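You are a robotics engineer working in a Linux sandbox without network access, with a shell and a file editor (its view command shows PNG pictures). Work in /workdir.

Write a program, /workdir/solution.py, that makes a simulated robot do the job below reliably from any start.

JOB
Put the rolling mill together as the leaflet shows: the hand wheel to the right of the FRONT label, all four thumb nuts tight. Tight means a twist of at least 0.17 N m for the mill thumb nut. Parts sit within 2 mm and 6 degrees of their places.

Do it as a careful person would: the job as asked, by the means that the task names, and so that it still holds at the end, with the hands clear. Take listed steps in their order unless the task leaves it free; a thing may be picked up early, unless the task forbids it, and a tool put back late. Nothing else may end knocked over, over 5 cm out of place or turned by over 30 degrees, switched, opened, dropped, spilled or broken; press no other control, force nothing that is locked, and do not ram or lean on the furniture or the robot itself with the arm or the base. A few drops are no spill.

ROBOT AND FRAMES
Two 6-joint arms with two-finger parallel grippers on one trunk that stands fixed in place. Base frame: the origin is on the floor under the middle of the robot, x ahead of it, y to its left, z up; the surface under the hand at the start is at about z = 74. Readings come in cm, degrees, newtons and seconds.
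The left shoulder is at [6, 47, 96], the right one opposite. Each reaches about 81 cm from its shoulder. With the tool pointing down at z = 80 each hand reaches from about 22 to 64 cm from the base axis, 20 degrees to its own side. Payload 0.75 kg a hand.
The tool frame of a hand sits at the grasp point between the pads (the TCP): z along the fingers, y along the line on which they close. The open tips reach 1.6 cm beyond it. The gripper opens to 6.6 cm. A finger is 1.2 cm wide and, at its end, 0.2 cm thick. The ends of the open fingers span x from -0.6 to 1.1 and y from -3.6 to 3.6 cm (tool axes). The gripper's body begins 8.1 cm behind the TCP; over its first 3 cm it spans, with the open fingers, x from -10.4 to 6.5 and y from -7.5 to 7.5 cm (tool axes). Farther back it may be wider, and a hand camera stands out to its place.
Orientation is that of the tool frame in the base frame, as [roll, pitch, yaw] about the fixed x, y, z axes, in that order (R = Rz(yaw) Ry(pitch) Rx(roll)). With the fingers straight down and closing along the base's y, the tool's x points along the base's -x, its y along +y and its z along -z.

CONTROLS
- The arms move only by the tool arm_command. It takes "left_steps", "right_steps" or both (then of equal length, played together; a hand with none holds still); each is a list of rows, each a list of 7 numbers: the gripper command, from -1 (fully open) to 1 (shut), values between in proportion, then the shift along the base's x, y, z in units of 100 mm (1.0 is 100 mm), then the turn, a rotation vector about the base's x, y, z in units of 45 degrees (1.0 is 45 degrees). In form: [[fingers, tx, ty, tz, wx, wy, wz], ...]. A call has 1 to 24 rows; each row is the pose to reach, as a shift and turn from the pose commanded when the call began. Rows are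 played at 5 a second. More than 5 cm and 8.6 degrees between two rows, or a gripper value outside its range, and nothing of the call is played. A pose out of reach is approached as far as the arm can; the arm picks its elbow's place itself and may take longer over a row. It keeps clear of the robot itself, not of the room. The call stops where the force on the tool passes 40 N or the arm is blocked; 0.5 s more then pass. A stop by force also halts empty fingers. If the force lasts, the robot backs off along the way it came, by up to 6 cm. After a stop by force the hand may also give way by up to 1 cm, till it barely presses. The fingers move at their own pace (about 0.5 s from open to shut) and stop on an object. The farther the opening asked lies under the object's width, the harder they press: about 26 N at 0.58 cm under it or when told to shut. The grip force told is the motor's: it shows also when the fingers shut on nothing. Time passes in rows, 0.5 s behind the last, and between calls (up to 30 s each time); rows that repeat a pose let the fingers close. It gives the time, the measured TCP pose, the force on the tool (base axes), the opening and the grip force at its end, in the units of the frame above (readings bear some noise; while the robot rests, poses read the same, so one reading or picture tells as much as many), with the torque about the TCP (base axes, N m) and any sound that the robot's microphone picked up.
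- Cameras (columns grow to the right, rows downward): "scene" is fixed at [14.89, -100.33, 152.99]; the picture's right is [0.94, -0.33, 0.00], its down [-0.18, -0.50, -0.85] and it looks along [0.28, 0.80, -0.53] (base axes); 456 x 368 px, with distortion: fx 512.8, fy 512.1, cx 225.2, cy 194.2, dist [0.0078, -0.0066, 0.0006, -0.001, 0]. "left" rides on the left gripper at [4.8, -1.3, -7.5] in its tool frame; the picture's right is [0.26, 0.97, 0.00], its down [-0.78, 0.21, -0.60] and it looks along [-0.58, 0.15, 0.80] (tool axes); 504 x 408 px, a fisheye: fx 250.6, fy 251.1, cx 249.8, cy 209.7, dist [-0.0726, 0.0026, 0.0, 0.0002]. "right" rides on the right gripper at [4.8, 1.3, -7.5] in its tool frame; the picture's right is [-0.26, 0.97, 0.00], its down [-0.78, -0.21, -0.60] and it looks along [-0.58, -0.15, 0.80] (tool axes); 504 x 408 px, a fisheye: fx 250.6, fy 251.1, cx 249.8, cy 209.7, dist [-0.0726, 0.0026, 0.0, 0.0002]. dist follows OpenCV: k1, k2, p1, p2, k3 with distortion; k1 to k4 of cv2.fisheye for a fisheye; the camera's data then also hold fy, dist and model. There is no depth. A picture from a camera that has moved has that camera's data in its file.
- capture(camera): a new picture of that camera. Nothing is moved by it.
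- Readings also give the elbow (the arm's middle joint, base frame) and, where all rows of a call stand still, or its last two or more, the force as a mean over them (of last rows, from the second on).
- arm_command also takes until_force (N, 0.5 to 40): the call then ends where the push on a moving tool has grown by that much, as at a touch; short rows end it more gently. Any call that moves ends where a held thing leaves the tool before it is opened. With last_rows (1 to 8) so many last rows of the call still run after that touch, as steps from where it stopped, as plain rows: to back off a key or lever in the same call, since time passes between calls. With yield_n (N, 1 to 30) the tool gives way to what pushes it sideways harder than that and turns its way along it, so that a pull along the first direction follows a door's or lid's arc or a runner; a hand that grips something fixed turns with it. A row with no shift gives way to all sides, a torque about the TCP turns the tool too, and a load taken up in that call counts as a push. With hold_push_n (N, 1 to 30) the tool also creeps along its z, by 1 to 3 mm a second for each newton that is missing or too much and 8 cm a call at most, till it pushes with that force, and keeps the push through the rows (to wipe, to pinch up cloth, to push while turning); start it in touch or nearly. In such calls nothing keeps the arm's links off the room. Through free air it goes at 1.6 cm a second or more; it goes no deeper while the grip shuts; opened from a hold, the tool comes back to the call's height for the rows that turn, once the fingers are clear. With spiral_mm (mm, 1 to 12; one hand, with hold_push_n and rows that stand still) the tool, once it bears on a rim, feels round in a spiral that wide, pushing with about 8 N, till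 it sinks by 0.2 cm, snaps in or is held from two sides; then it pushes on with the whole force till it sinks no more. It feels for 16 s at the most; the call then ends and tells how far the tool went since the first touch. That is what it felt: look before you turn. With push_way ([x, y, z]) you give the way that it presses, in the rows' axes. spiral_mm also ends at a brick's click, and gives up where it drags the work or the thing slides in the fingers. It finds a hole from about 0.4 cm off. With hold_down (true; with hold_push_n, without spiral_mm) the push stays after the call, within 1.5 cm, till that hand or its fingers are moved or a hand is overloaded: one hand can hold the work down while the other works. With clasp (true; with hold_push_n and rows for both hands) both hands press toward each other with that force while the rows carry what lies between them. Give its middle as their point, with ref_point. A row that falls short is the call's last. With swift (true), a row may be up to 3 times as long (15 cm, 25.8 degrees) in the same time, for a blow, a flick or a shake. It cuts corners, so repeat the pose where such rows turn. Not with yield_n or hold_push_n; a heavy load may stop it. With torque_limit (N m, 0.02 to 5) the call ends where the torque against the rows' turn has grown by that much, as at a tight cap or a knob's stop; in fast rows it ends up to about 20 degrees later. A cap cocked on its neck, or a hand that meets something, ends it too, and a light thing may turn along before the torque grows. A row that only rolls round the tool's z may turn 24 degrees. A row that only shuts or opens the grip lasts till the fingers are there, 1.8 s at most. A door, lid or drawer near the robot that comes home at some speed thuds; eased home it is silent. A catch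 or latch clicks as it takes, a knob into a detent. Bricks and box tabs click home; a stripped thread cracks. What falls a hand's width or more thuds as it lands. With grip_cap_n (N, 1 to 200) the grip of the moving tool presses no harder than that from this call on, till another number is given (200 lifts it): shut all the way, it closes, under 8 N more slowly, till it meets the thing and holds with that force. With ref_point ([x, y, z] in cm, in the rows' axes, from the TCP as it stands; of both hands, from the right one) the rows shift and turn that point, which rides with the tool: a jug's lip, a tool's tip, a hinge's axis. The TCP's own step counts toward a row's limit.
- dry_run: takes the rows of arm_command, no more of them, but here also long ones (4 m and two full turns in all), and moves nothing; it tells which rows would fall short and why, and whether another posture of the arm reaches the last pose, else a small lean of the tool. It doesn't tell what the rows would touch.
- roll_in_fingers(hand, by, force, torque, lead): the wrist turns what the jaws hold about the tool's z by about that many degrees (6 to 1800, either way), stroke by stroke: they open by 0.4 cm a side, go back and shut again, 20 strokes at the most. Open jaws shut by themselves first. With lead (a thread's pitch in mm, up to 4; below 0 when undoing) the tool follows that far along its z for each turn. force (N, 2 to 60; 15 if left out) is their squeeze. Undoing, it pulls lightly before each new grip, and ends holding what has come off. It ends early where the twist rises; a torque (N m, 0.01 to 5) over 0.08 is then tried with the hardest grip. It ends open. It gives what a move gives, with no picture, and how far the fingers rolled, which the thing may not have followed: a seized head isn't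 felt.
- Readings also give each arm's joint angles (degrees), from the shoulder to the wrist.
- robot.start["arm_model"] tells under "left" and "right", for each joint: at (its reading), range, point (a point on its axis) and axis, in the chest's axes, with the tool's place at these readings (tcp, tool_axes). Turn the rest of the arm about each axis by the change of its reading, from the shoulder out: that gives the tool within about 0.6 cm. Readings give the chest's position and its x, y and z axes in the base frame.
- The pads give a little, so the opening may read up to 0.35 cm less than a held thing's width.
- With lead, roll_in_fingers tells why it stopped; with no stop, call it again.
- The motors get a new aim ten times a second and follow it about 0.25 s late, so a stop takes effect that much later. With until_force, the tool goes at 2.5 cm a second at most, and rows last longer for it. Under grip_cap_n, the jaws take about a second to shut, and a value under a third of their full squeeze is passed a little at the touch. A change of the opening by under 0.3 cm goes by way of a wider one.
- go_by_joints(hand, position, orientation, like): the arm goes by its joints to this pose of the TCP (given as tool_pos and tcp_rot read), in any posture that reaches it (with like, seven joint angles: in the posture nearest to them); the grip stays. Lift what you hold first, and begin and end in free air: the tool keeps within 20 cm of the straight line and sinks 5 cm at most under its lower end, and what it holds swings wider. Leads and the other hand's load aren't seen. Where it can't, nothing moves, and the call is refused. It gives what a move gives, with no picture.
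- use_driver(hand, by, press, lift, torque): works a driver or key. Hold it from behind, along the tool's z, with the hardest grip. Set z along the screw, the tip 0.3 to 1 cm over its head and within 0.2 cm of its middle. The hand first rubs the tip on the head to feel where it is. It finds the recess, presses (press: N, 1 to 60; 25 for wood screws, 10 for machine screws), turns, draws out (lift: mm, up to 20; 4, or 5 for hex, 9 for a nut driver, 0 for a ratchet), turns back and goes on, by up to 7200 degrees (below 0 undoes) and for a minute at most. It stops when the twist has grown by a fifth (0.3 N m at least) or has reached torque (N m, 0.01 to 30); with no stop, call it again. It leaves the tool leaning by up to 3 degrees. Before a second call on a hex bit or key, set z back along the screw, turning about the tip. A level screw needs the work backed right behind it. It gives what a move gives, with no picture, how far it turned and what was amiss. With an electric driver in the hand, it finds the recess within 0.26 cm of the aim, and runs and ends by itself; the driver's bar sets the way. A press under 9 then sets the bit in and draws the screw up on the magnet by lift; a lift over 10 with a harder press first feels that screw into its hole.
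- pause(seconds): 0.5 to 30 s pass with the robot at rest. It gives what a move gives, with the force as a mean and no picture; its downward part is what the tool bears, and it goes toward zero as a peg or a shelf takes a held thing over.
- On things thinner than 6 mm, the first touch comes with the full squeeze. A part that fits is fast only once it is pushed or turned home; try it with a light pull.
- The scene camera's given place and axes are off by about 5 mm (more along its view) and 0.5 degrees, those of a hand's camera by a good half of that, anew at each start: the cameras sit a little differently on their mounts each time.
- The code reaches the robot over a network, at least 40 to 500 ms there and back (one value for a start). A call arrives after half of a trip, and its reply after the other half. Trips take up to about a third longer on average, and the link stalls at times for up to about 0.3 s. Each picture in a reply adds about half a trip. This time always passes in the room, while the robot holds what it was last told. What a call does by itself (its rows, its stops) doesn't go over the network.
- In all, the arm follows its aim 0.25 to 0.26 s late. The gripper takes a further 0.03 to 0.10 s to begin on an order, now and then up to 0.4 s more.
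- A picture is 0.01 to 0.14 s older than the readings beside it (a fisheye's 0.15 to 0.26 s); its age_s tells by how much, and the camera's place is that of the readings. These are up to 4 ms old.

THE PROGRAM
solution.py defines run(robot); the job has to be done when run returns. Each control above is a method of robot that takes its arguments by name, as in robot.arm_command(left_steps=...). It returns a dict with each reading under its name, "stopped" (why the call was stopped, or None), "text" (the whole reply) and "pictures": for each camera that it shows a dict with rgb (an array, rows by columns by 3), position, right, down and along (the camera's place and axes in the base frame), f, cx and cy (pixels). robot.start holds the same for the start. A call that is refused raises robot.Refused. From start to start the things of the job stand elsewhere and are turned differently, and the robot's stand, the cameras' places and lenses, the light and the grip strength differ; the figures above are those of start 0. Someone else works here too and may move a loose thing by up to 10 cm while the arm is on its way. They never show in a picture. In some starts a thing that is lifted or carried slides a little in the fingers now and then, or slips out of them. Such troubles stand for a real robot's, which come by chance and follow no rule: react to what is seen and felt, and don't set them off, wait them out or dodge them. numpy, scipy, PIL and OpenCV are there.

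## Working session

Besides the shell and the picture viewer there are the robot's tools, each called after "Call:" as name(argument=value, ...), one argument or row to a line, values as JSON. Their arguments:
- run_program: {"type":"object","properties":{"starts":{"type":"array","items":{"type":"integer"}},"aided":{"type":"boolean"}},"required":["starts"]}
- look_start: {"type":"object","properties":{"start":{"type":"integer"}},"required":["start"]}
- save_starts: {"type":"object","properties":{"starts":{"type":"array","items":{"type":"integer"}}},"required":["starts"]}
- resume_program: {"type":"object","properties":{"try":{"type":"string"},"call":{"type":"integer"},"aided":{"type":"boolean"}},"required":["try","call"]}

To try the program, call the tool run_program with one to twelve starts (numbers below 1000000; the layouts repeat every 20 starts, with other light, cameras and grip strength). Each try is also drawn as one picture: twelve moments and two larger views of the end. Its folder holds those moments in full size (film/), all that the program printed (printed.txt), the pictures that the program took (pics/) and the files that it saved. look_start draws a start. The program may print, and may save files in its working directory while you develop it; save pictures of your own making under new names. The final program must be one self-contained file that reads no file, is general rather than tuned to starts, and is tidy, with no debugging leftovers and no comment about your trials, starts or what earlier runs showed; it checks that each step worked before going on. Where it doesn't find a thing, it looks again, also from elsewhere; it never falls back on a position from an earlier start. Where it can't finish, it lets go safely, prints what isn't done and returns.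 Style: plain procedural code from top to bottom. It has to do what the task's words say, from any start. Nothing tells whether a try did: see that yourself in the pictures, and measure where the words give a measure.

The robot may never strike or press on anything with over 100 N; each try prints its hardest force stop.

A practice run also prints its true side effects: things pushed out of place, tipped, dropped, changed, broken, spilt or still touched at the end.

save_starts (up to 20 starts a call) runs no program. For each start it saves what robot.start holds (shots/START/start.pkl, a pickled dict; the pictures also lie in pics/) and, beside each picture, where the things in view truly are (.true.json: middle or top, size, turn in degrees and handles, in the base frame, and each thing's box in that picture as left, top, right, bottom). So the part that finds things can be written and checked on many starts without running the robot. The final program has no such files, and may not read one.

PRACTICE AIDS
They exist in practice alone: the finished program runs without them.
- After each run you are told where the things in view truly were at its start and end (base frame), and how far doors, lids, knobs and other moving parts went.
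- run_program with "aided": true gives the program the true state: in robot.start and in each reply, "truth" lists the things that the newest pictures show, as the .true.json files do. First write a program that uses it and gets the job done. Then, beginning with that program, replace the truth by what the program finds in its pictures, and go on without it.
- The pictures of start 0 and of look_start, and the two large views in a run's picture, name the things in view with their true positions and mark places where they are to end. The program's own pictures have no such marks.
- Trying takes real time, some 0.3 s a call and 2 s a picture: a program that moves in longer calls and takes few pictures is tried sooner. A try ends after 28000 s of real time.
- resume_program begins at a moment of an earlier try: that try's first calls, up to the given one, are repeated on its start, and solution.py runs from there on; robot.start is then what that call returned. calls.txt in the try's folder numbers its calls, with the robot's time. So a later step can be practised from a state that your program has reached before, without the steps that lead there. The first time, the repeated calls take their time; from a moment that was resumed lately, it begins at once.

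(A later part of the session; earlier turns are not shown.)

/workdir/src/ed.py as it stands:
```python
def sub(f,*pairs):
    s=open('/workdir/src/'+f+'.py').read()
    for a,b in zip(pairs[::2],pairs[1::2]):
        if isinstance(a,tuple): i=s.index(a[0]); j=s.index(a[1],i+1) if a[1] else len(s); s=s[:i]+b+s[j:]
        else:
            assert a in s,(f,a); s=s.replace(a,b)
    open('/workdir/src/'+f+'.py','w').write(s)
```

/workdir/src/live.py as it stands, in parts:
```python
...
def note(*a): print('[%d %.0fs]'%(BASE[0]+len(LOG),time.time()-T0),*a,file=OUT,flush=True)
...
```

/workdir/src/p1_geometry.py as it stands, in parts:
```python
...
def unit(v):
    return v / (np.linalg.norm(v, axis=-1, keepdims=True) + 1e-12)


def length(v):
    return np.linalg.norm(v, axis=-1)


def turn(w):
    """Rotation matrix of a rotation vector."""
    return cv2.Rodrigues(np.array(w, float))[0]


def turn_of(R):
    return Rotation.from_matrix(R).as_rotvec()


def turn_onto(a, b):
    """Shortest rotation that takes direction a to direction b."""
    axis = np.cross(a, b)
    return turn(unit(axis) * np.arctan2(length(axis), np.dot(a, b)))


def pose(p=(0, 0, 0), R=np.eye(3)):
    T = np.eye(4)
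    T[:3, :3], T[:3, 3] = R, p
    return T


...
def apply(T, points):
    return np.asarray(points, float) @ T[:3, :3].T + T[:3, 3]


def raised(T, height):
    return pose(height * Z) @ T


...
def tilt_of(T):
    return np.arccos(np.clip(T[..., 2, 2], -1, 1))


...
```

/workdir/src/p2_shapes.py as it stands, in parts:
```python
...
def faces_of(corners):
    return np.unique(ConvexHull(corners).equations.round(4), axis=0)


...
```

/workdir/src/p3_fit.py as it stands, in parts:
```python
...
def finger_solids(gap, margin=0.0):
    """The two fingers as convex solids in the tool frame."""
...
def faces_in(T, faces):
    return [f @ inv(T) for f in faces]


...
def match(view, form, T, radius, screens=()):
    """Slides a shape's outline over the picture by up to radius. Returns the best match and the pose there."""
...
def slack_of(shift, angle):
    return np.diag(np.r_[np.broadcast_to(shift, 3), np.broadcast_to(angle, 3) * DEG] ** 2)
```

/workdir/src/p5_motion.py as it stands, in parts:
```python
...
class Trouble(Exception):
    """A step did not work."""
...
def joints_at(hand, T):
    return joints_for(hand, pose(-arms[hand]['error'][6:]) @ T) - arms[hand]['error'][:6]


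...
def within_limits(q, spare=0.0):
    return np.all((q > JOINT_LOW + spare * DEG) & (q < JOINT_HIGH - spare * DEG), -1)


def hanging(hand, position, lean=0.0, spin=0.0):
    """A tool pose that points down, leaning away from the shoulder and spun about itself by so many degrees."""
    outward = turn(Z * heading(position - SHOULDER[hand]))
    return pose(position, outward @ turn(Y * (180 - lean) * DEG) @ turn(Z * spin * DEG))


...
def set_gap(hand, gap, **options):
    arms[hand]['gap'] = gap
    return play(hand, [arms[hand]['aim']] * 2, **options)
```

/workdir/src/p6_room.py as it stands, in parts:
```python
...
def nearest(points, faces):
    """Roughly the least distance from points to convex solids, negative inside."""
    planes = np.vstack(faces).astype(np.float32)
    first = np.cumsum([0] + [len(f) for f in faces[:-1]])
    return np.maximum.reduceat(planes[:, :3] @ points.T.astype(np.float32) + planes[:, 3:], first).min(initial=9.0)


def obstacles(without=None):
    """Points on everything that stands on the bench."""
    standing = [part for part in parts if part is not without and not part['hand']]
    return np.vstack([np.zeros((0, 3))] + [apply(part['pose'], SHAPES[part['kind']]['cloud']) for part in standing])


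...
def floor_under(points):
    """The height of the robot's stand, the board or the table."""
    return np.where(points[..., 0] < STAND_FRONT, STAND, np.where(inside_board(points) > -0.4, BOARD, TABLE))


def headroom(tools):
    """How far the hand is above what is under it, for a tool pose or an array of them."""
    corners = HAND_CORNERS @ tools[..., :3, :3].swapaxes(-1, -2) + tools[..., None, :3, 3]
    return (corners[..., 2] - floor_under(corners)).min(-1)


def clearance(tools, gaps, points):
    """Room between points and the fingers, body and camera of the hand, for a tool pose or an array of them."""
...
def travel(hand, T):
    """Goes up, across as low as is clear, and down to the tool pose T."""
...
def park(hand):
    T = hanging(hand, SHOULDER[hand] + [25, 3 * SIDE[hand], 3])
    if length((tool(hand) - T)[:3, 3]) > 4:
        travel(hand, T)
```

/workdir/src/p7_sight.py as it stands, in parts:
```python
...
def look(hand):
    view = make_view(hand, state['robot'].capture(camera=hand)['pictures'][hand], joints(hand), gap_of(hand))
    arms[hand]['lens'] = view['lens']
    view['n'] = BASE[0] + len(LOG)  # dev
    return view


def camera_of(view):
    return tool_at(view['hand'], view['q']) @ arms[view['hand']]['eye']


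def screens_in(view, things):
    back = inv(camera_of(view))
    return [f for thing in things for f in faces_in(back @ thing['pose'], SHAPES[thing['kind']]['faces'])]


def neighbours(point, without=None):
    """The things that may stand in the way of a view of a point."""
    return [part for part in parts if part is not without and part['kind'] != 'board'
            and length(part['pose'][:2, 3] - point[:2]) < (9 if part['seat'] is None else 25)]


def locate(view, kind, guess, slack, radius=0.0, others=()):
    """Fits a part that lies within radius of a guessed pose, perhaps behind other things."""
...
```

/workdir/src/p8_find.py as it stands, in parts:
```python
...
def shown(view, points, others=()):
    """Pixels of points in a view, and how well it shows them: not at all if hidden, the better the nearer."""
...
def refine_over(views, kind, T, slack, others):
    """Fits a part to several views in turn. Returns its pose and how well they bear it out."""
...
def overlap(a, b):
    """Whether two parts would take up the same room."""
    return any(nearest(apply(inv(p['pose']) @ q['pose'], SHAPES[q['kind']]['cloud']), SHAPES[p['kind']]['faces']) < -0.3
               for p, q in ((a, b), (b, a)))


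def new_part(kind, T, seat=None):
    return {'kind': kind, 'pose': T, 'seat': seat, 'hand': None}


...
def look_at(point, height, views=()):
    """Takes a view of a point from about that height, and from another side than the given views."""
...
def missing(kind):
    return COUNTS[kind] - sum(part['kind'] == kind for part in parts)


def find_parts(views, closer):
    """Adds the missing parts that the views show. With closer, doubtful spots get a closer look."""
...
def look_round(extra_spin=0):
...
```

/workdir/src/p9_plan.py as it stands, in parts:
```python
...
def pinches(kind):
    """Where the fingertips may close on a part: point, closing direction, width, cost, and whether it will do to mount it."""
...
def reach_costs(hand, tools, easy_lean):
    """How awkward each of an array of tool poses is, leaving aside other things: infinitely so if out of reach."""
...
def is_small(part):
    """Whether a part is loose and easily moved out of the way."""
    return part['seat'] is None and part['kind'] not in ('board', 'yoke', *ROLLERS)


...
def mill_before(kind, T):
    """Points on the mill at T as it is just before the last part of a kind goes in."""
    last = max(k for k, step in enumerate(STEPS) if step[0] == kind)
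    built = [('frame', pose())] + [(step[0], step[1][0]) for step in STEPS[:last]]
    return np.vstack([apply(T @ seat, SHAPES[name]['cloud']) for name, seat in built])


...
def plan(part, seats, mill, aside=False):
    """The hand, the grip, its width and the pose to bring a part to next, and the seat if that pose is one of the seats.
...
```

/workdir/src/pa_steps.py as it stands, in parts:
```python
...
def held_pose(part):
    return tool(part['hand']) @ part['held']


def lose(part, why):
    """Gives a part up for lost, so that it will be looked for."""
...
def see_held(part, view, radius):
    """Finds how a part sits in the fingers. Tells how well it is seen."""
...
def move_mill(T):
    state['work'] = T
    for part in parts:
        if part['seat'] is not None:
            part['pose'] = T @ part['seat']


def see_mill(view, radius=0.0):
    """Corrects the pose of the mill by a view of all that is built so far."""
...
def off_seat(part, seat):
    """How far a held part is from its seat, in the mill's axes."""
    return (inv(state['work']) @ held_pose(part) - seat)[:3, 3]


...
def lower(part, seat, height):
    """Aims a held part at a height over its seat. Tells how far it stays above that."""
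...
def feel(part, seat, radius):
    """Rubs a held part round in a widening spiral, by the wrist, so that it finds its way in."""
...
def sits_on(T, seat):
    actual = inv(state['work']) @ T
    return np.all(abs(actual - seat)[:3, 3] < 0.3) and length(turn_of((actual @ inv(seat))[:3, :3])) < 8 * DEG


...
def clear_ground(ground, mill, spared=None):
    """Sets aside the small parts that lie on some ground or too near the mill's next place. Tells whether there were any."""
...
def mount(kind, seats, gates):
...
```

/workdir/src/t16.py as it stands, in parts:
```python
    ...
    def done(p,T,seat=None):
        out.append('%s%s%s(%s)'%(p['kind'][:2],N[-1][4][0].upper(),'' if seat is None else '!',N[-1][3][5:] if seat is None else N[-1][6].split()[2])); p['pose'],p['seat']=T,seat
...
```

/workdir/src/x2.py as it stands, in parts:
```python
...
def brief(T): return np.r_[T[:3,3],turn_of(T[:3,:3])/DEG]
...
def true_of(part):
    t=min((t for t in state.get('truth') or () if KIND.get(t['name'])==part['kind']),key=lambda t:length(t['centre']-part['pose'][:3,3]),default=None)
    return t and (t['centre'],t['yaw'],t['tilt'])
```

View /workdir/v/a.png

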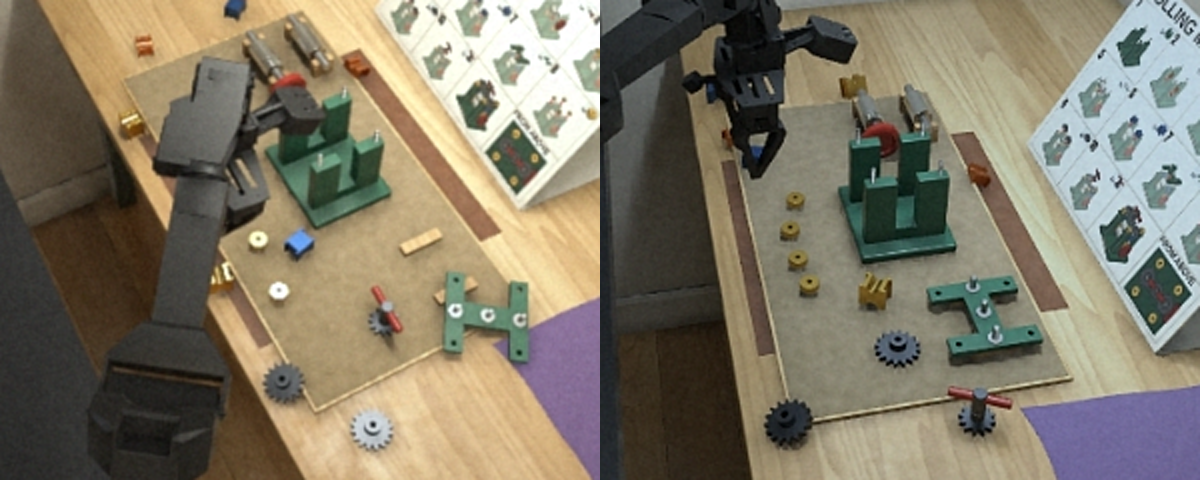

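```bash
cd /workdir && python - <<'E'
import sys; sys.path.insert(0,'src')
from ed import sub
sub('p1_geometry',"[100, 68.5, 150","[100, 70, 150","[-100, -60, 30,","[-100, -60, 28,")
sub('p9_plan',("def pinches(kind):","    if kind in ROLLERS:"),'''def pinches(kind):
    """Where the fingertips may close on a part: point, closing direction, width, cost, and whether it will do to mount it."""
    def around(count):
        return [turn(Z * np.pi * k / count)[0] for k in range(count)]

    if kind in BLOCKS:
        heights = {'bronze': (-0.35,), 'double': (0.4, -0.4), 'cap': (0.5,)}[kind]
        return [(z * Z, Y, 2.45, 0, True) for z in heights] + [((SHAPES[kind]['corners'][:, 2].max() - 0.9) * Z, X, 3.0, 1, False)]
''',("@functools.cache","    rows = []"),'''def rough_pinches(kind):
    """Pinches askew and off the middle, for a part that lies awkwardly."""
    chance, rows = np.random.default_rng(1), pinches(kind)
    for point, axis, width, cost, _ in rows * (300 // len(rows)):
        skew, shift = (np.cross(axis, chance.uniform(-size, size, 3)) for size in (24 * DEG, 0.2 * width))
        if nearest(np.array([point + shift]), [faces_of(SHAPES[kind]['corners'])]) < -0.35:
            yield point + shift, turn(skew) @ axis, width + 1.6 * length(skew), cost + 1 + 5 * length(skew) + 3 * length(shift), False


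@functools.cache
def grips_of(kind, source=pinches):
    """All grips on a part, with their widths, their costs and whether they will do to mount it."""
''',"exact in pinches(kind):\n        for closing","exact in source(kind):\n        for closing",
"""    room = clearance(grips, widths + PLAY, SHAPES[kind]['cloud'])
""","""    room = np.concatenate([clearance(grips[k:k + 999], widths[k:k + 999] + PLAY, SHAPES[kind]['cloud'])
                           for k in range(0, len(grips), 999)])
""",
"np.array([5, 1, 8, 10, 8, 15])","np.array([5, 2.5, 10, 10, 8, 15])",
"""    return [(pose((*spots[k, :2], floor_under(spots[k]) - (corners @ R[2]).min()), R), costs[k])
            for k in chosen[:40] for R in rotations]
""","""    return [(lying(part['kind'], spots[k], R), costs[k] + 2 * (abs(R[2]).max() < 0.99)) for k in chosen[:40] for R in rotations]
""","def rests_for(",'''def lying(kind, spot, R):
    """The pose of a part that touches the ground at a spot."""
    return pose((*spot[:2], floor_under(spot) - (SHAPES[kind]['corners'] @ R[2]).min()), R)


def rests_for(''',
("def lyings(","    return [turn(Z * yaw"),'''def lyings(part):
    """The rotations in which to set a part down: upright, or leaning a little as it does. One that has fallen over
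    may need to lie on another side first."""
    sides, up = [np.eye(3)], part['pose'][2, :3]
    if tilt_of(part['pose']) > 15 * DEG and part['kind'] not in ('yoke', 'handle', *ROLLERS):
        sides.append(turn(22 * DEG * unit(np.cross(up, Z))))
    if tilt_of(part['pose']) > 50 * DEG:
        sides += FALLEN[:2] + [R.T for R in FALLEN]
''',
"""    grips, widths, own, exact = grips_of(kind)
    hands, count""","""    grips, widths, own, exact = grips_of(kind)
    if rough:
        more = grips_of(kind, rough_pinches)
        best = np.argsort(pick_costs(part, *more[:3]))[:300]
        grips, widths, own, exact = (np.concatenate([a, b[best]]) for a, b in zip(grips_of(kind), more))
    hands, count""","def plan(part, seats, mill, aside=False):","def plan(part, seats, mill, aside=False, rough=False):",
"""    if cost == np.inf:
        raise Trouble(f'there is no way to grip the {kind}')
""","""    if cost > (20 if is_small(part) else 40) and not rough:
        return plan(part, seats, mill, aside, True)
    if cost == np.inf:
        lose(part, 'cannot be gripped as it seems to lie')
""",
("def hemmed_in(","def plan(part"),'''def pick_costs(part, grips, widths, own, points=None):
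    """How awkward each grip is on a part as it lies, for the better hand."""
    costs = np.minimum(*(reach_costs(hand, part['pose'] @ grips, 35) for hand in SIDE)) + own
    usable = np.argsort(costs)[:1500]
    room = np.zeros(len(costs))
    room[usable] = clearance(part['pose'] @ grips[usable], widths[usable] + PLAY, obstacles(part) if points is None else points)
    return costs + np.where(room > 0.05, 4 * np.maximum(0.6 - room, 0), np.inf)


def hemmed_in(part, mill):
    """Whether the mill, standing about there, would make a part much harder to pick up."""
    nearer = pose(unit((part['pose'] - mill)[:3, 3] * [1, 1, 0])) @ mill
    beside, alone = (pick_costs(part, *grips_of(part['kind'])[:3], points).min()
                     for points in (mill_before(part['kind'], nearer), np.zeros((0, 3))))
    return beside > alone + 0.3


''')
sub('pa_steps',"""    part['pose'] = pose((*held_pose(part)[:2, 3], T[2, 3]), T[:3, :3])
""","""    up = T[:3, :3] @ np.round(T[2, :3])
    part['pose'] = T if T is part['taken'] else lying(part['kind'], held_pose(part)[:3, 3], turn_onto(up, Z) @ T[:3, :3])
""",
("    if see_held(part, look(hand), 0.5) < 0.2:","def let_go"),'''    before = held_pose(part)
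    if see_held(part, look(hand), 0.5) < 0.2 or (before - part['pose'])[2, 3] > 0.25:
        raise Trouble(f'the {part["kind"]} sits badly in the fingers')


''',
("            lower(part, seat, -0.3)\n","                part.update(seat=seat"),"            if press_home(part, seat):\n",
"def insert(part",'''def press_home(part, seat):
    """Presses a held part onto its seat. Tells whether it is seen to be there."""
    if lower(part, seat, -0.3) > 0.42:
        feel(part, seat, 0.2)
    view = look(part['hand'])
    see_held(part, view, 0.0)
    see_mill(view)
    note('  home', off_seat(part, seat))  # dev
    return np.all(abs(off_seat(part, seat)) < ((0.17, 0.17, 0.25) if part['kind'] == 'nut' else (0.3, 0.5, 0.4)))


def insert(part''',
("def check_seated(","def clear_ground("),'''def check_seated(part, hand, gates):
    """Looks whether a part that was just let go sits on its seat, not higher up, and notes how it does."""
    set_gap(hand, OPEN if part['kind'] not in ROLLERS else 4.5)
    view, seat, part['seat'] = look(hand), part['seat'], None
    see_mill(view)
    found = max((locate(view, part['kind'], state['work'] @ raised(seat, height), slack_of(0.15, 3), 0,
                        neighbours(part['pose'][:3, 3], part)) for height in (0, *gates)), key=lambda found: found['score'])
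    actual = inv(state['work']) @ found['pose']
    shift, twisted = (actual - seat)[:3, 3], turn_of((actual @ inv(seat))[:3, :3])
    note('  SEATED', part['kind'], '%.2f %d' % (found['score'], found['count']), shift, twisted / DEG, true_of(part))  # dev
    if found['score'] < 0.24 or not sits_on(found['pose'], seat):
        lose(part, 'is not seen on its seat')
    part['seat'] = pose(seat[:3, 3] + np.clip(shift, -0.07, 0.07) * [1, 1, 0], turn(twisted * Z) @ seat[:3, :3])
    move_mill(state['work'])


def seated_at(kind, seat):
    return next((part for part in parts if part['kind'] == kind and part['seat'] is not None
                 and length((part['seat'] - seat)[:3, 3]) < 1), None)


def loose(kind, seat):
    """The loose part of a kind that lies nearest to a seat."""
    if missing(kind):
        search(kind, seat)
    return min((part for part in parts if part['kind'] == kind and part['seat'] is None),
               key=lambda part: length((part['pose'] - state['work'] @ seat)[:3, 3]))


''',"< 0.3) and length(turn_of((actual @ inv(seat))[:3, :3])) < 8 * DEG","< 0.35) and length(turn_of((actual @ inv(seat))[:3, :3])) < 13 * DEG",
("    part = loose(kind)\n","    part['seat'] = next("),"""    if seated_at(kind, seats[0]):
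        return
    part = loose(kind, seats[0])
""","return check_seated(part, hand)","return check_seated(part, hand, gates)",
("def tighten(stud):","    hand = min(SIDE"),"""def tighten(kind, seats, gates):
    mount(kind, seats, gates)
    nut, stud = seated_at(kind, seats[0]), seats[0][:2, 3]
""","    check_seated(nut, hand)","    check_seated(nut, hand, (0.5,))",
"""        set_gap(hand, 3.6)
        raise Trouble('a nut was missed')""","""        set_gap(hand, 3.6)
        lose(seated_at('nut', pose((*stud, 12.4))), 'was missed')""",
"""    part['seat'] = next((seat for seat in seats if sits_on(part['pose'], seat)), None)
""","""    depths = (0, 0.6) if kind == 'nut' else (0,)
    part['seat'] = next((seat for seat in seats for depth in depths if sits_on(part['pose'], raised(seat, -depth))), None)
""")
sub('pb_run',"tighten, STUDS[k]) for k in (0, 3, 1, 2)","tighten, *STEPS[k]) for k in (9, 12, 10, 11)")
sub('p8_find',("def look_at(","    park(OTHER[hand])\n    arms[hand]['gap'] = OPEN\n    travel(hand, max("),'''def look_at(point, radius, views=()):
    """Takes a view of all within a radius of a point, from another side than the given views."""
    points, others, choices = obstacles(), neighbours(point), []
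    around = point + radius * np.array([X, -X, Y, -Y, 0 * Z]) + Z
    hand = min(SIDE, key=lambda h: length(point - SHOULDER[h]))
    fingers = faces_in(inv(arms[hand]['eye']), map(faces_of, finger_solids(OPEN)))
    inward = unit((SHOULDER[hand] - point) * [1, 1, 0])
    for back, rise, lean, spin in itertools.product((-3, 2, 7, 14), (4, 8, 13), (0, 20, 35), range(-120, 121, 40)):
        T = hanging(hand, point + back * inward + (radius + rise) * Z, lean, spin)
        view = {**arms[hand], 'hand': hand, 'q': joints_at(hand, T), 'fingers': fingers}
        if within_limits(view['q']) and min(headroom(T), clearance(T, OPEN, points)[0]) > 2.0:
            apart = min([length((camera_of(view) - camera_of(other))[:3, 3]) for other in views] + [8])
            worth = shown(view, around, others)[1] * unit(apply(inv(camera_of(view)), around))[:, 2] ** 3
            choices.append((np.prod(worth + 0.01) ** 0.2 * (1 + apart) ** 2, T))
    if not choices:
        raise Trouble('there is no place to look from')
''',"[look_at(spot, 7)]","[look_at(spot, 3)]","look_at(spot, 7, close)","look_at(spot, 3, close)",
("def find_below(","    if missing(kind):\n        views = look_round(-20)"),'''def find_below(views, kind, tops):
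    """Adds a part if the views show it about at one of some poses or straight below that."""
    others = neighbours(tops[0][:3, 3])
    camera, screens = camera_of(views[0]), screens_in(views[0], others)
    tries = [match(views[0], SHAPES[kind], inv(camera) @ raised(T, -drop), 1.0, screens)
             for T in tops for drop in np.arange(0, T[2, 3] - TABLE, 0.5)]
    score, T = max((refine_over(views, kind, camera @ seen, slack_of(0.3, 6), others)
                    for _, seen in sorted(tries, key=lambda t: -t[0])[:5]), key=lambda t: t[0])
    note('below', kind, round(score, 2), brief(T))  # dev
    if score > 0.36 and not any(overlap(new_part(kind, T), other) for other in others
                                if other['kind'] not in ('frame', 'yoke', 'gear') or other['kind'] == kind):
        parts.append(new_part(kind, T))


def search(kind, seat):
    """Looks for a part that is not where it was: first around that place, then all over the bench."""
    if kind in state['last seen']:
        T = state['last seen'][kind]
        on_mill = length((T - state['work'])[:2, 3]) < 8
        point, radius = np.r_[T[:2, 3], BOARD + 11 * on_mill], 2 + SIGNS[kind][2] + state['troubles'] % 3
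        views = [look_at(point, radius)]
        views.append(look_at(point, radius + 4, views))
        find_below(views, kind, [T] + [state['work'] @ raised(seat, 3)] * int(on_mill))
        find_parts(views, False)
''')
sub('t16',"done(loose(st[0]),","done(loose(st[0],st[1][0]),","dev.pick=dev.check","dev.search=lambda *a:0\n    def fail(*a): raise Trouble()\n    dev.lose=fail\n    dev.pick=dev.check","    for st in STEPS:\n","    for st in STEPS[:16-4*(s==11)]:\n")
E
cd src; export OMP_NUM_THREADS=1 OPENBLAS_NUM_THREADS=1; python t16.py "[2,14]" v | grep -E "bronze|^[0-9]" > /tmp/a.txt & python t16.py "[11,13,15,17,19,1]" > /tmp/b.txt; wait; cat /tmp/a.txt /tmp/b.txt
```

```text
plan bronze [ 72.9   22.9   75.3  -15.15  18.38 -77.96] cost inf left seat lean 22 0 2.45 0
plan bronze [ 72.9   22.9   75.3  -15.15  18.38 -77.96] cost inf left seat lean 22 0 2.45 1
plan bronze [  46.    42.3   74.8   -0.    -0.  -106. ] cost 1.5 left seat lean 0 0 2.45 3
2 [45. 15.] 4| FAIL yoR!(55) geR(5.8) geR(6.1) haR(5.3) 13
plan bronze [  35.7   25.8   75.6   -0.    -0.  -164. ] cost 1.5 left seat lean 0 0 2.45 3
plan bronze [67.8  10.   75.3  17.87 20.56 80.6 ] cost 16.2 left [ 48.06  39.5   75.27  -4.78  34.01 176.69] lean 45 48 3.0 6
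plan bronze [ 48.06  39.5   75.27  -4.78  34.01 176.69] cost 2.5 left seat lean 22 5 2.45 3
14 [40. 10.] 4| brL(16.2) yoR!(30) geR(6.1) haR!(30) 8Traceback (most recent call last):
  File "/workdir/src/t16.py", line 25, in <module>
    try: mount(*st)
         ~~~~~^^^^^
  File "/workdir/src/pa_steps.py", line 275, in mount
    part = loose(kind, seats[0])
  File "/workdir/src/pa_steps.py", line 253, in loose
    return min((part for part in parts if part['kind'] == kind and part['seat'] is None),
               key=lambda part: length((part['pose'] - state['work'] @ seat)[:3, 3]))
ValueError: min() iterable argument is empty
```

```bash
cd /workdir && ls && ls src runs && wc -l src/p*.py && cat src/order.txt src/sol_full.py src/live.py lg
```

```text
ck
lg
pics
runs
shots
solution.py
src
start0
v
runs:
002_start1
003_start0
004_start19
005_start19
006_start19
007_start114
007_start25
007_start39
007_start47
008_start19
009_start19
010_start19
010_start24
010_start31
010_start38
010_start39
011_start22
012_start19
012_start39
012_start59
013_start19
013_start39
014_start100
014_start101
014_start103
014_start104
014_start107
014_start109
014_start110
014_start111
014_start117
014_start118
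014_start122
014_start134
015_start19
016_start19
017_start19
018_start19
019_start19
020_start19
021_start19
022_start19
023_start20
023_start43
023_start44
023_start51
024_start20
025_start20
025_start43
025_start44
025_start51
026_start43
027_start43
028_start43
029_start43

src:
__pycache__
cal14.pkl
cam.py
col.pkl
dev.py
ed.py
ex.py
eyes.pkl
fcal.py
kin.py
live.py
m2.pkl
off.py
order.txt
p1_geometry.py
p2_shapes.py
p2b_dev.py
p2c_parts.py
p3_fit.py
p3a_dev.py
p3a_view.py
p4_eye.py
p5_motion.py
p6_room.py
p7_sight.py
p8_find.py
p9_plan.py
pa_steps.py
pb_run.py
r1.pkl
r2.pkl
show.py
sol_full.py
t1.py
t10.py
t11.py
t12.py
t13.py
t14.py
t15.py
t16.py
t17.py
t18.py
t19.py
t2.py
t20.py
t21.py
t3.py
t4.py
t5.py
t6.py
t7.py
t8.py
t9.py
truth.py
vw.py
x1.py
x2.py
  146 src/p1_geometry.py
   92 src/p2_shapes.py
   60 src/p2b_dev.py
  110 src/p2c_parts.py
  156 src/p3_fit.py
   22 src/p3a_dev.py
   52 src/p3a_view.py
   49 src/p4_eye.py
  185 src/p5_motion.py
   79 src/p6_room.py
   56 src/p7_sight.py
  289 src/p8_find.py
  238 src/p9_plan.py
  353 src/pa_steps.py
  149 src/pb_run.py
 2036 total
p1_geometry p2_shapes p2c_parts p3a_view p3_fit p4_eye p5_motion p6_room p7_sight p8_find p9_plan pa_steps pb_run x2
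exec(open('/workdir/src/live.py').read())
whole=run
def run(robot):
  try: whole(Rec(robot))
  except Exception: note(traceback.format_exc())
  finally: save()
# development loader: runs the parts in one namespace and records everything
import os,sys,pickle,time,traceback
sys.path.insert(0,'/workdir/src')
os.environ['OMP_NUM_THREADS']=os.environ['OPENBLAS_NUM_THREADS']='1'
for f in open('/workdir/src/order.txt').read().split(): exec(compile(open(f'/workdir/src/{f}.py').read(),f'/workdir/src/{f}.py','exec'))
cv2.setNumThreads(1)
np.set_printoptions(precision=2,suppress=True,linewidth=200)
LOG=[]; OUT=open('out.txt','w'); START=int(os.getcwd().split('start')[-1].split('_')[0]); T0=time.time()
BASE=[0]
def note(*a): print('[%d %.0fs]'%(BASE[0]+len(LOG),time.time()-T0),*a,file=OUT,flush=True)
class Rec:
    def __init__(s,robot): s.r=robot; s.start=robot.start; s.Refused=robot.Refused
    def __getattr__(s,name):
        def f(**k):
            r=getattr(s.r,name)(**k)
            if name=='capture':
                LOG.append(dict(kind='pic',h=k['camera'],pic=r['pictures'][k['camera']],r=state['reading'],truth=r.get('truth'),tag=state.get('tag',''))); state['truth']=r.get('truth')
            else:
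                LOG.append(dict(kind='move',name=name,k=k,r=r,tag=state.get('tag','')))
                extra=[l for l in r['text'].split('\n') if not l.startswith(('clock','left_','right_','chest','stops so far','stopped','left joints allow','right joints allow'))]
                if r['stopped'] or extra: note('   !!',name,(r['stopped'] or '')[:150],extra)
            return r
        return f
DRAW=[]
def save():
    pickle.dump(LOG,open('log.pkl','wb')); pickle.dump(DRAW,open('draw.pkl','wb'))
def checkpoint(name):
    pickle.dump((arms,{k:v for k,v in state.items() if k!='robot'},parts,BASE[0]+len(LOG)),open(f'ck_{name}.pkl','wb')); note('CHECKPOINT',name,'cpu %.0f'%time.process_time(),'clock',state['reading']['clock'])
def restore(robot,run,name):
    import glob
    a,s,p,BASE[0]=pickle.load(open(glob.glob(f'/workdir/runs/{run:03d}_start{START}*/ck_{name}.pkl')[0],'rb')); arms.update(a); state.update(s); parts[:]=p; state.update(robot=Rec(robot),reading=robot.start if 'left_tool_pos' in robot.start else s['reading'])
    for a in arms.values(): a.setdefault('force',0*Z)
def begin(robot):
    state.update({'robot':Rec(robot),'reading':robot.start,'troubles':0,'dropped':False,'last seen':{},'lane':np.zeros((0,2))})
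    for hand in SIDE:
        arms[hand]={'error':np.zeros(9),'lags':FIRST_LAGS,'gap':6.6,'load':None,'tint':BOARD_TINT}
        lose_aim(hand); regain_aim(hand)
#!/bin/bash
# lg RUN START [from-call to-call]
f=$(ls -d /workdir/runs/$(printf %03d $1)_start$2 /workdir/runs/$(printf %03d $1)_start$2_* 2>/dev/null | head -1)/out.txt
if [ -n "$3" ]; then awk -v a=$3 -v b=${4:-99999} '{ if (match($0,/^\[[0-9]+/)) n=substr($0,2,RLENGTH-1)+0; if (n>=a && n<=b) print }' $f; else grep -E "TROUBLE|RETRY|GAVE|Error|SEATED|!!|SHOVED" $f | grep -v torque; fi | tr -s ' ' | sed 's/\[ /[/g; s/ \]/]/g; s/\([ [-]\)0\.\([0-9]\)/\1.\2/g; s/^\[\([0-9]*\) [0-9]*s\]/\1/' | cut -c1-200
```

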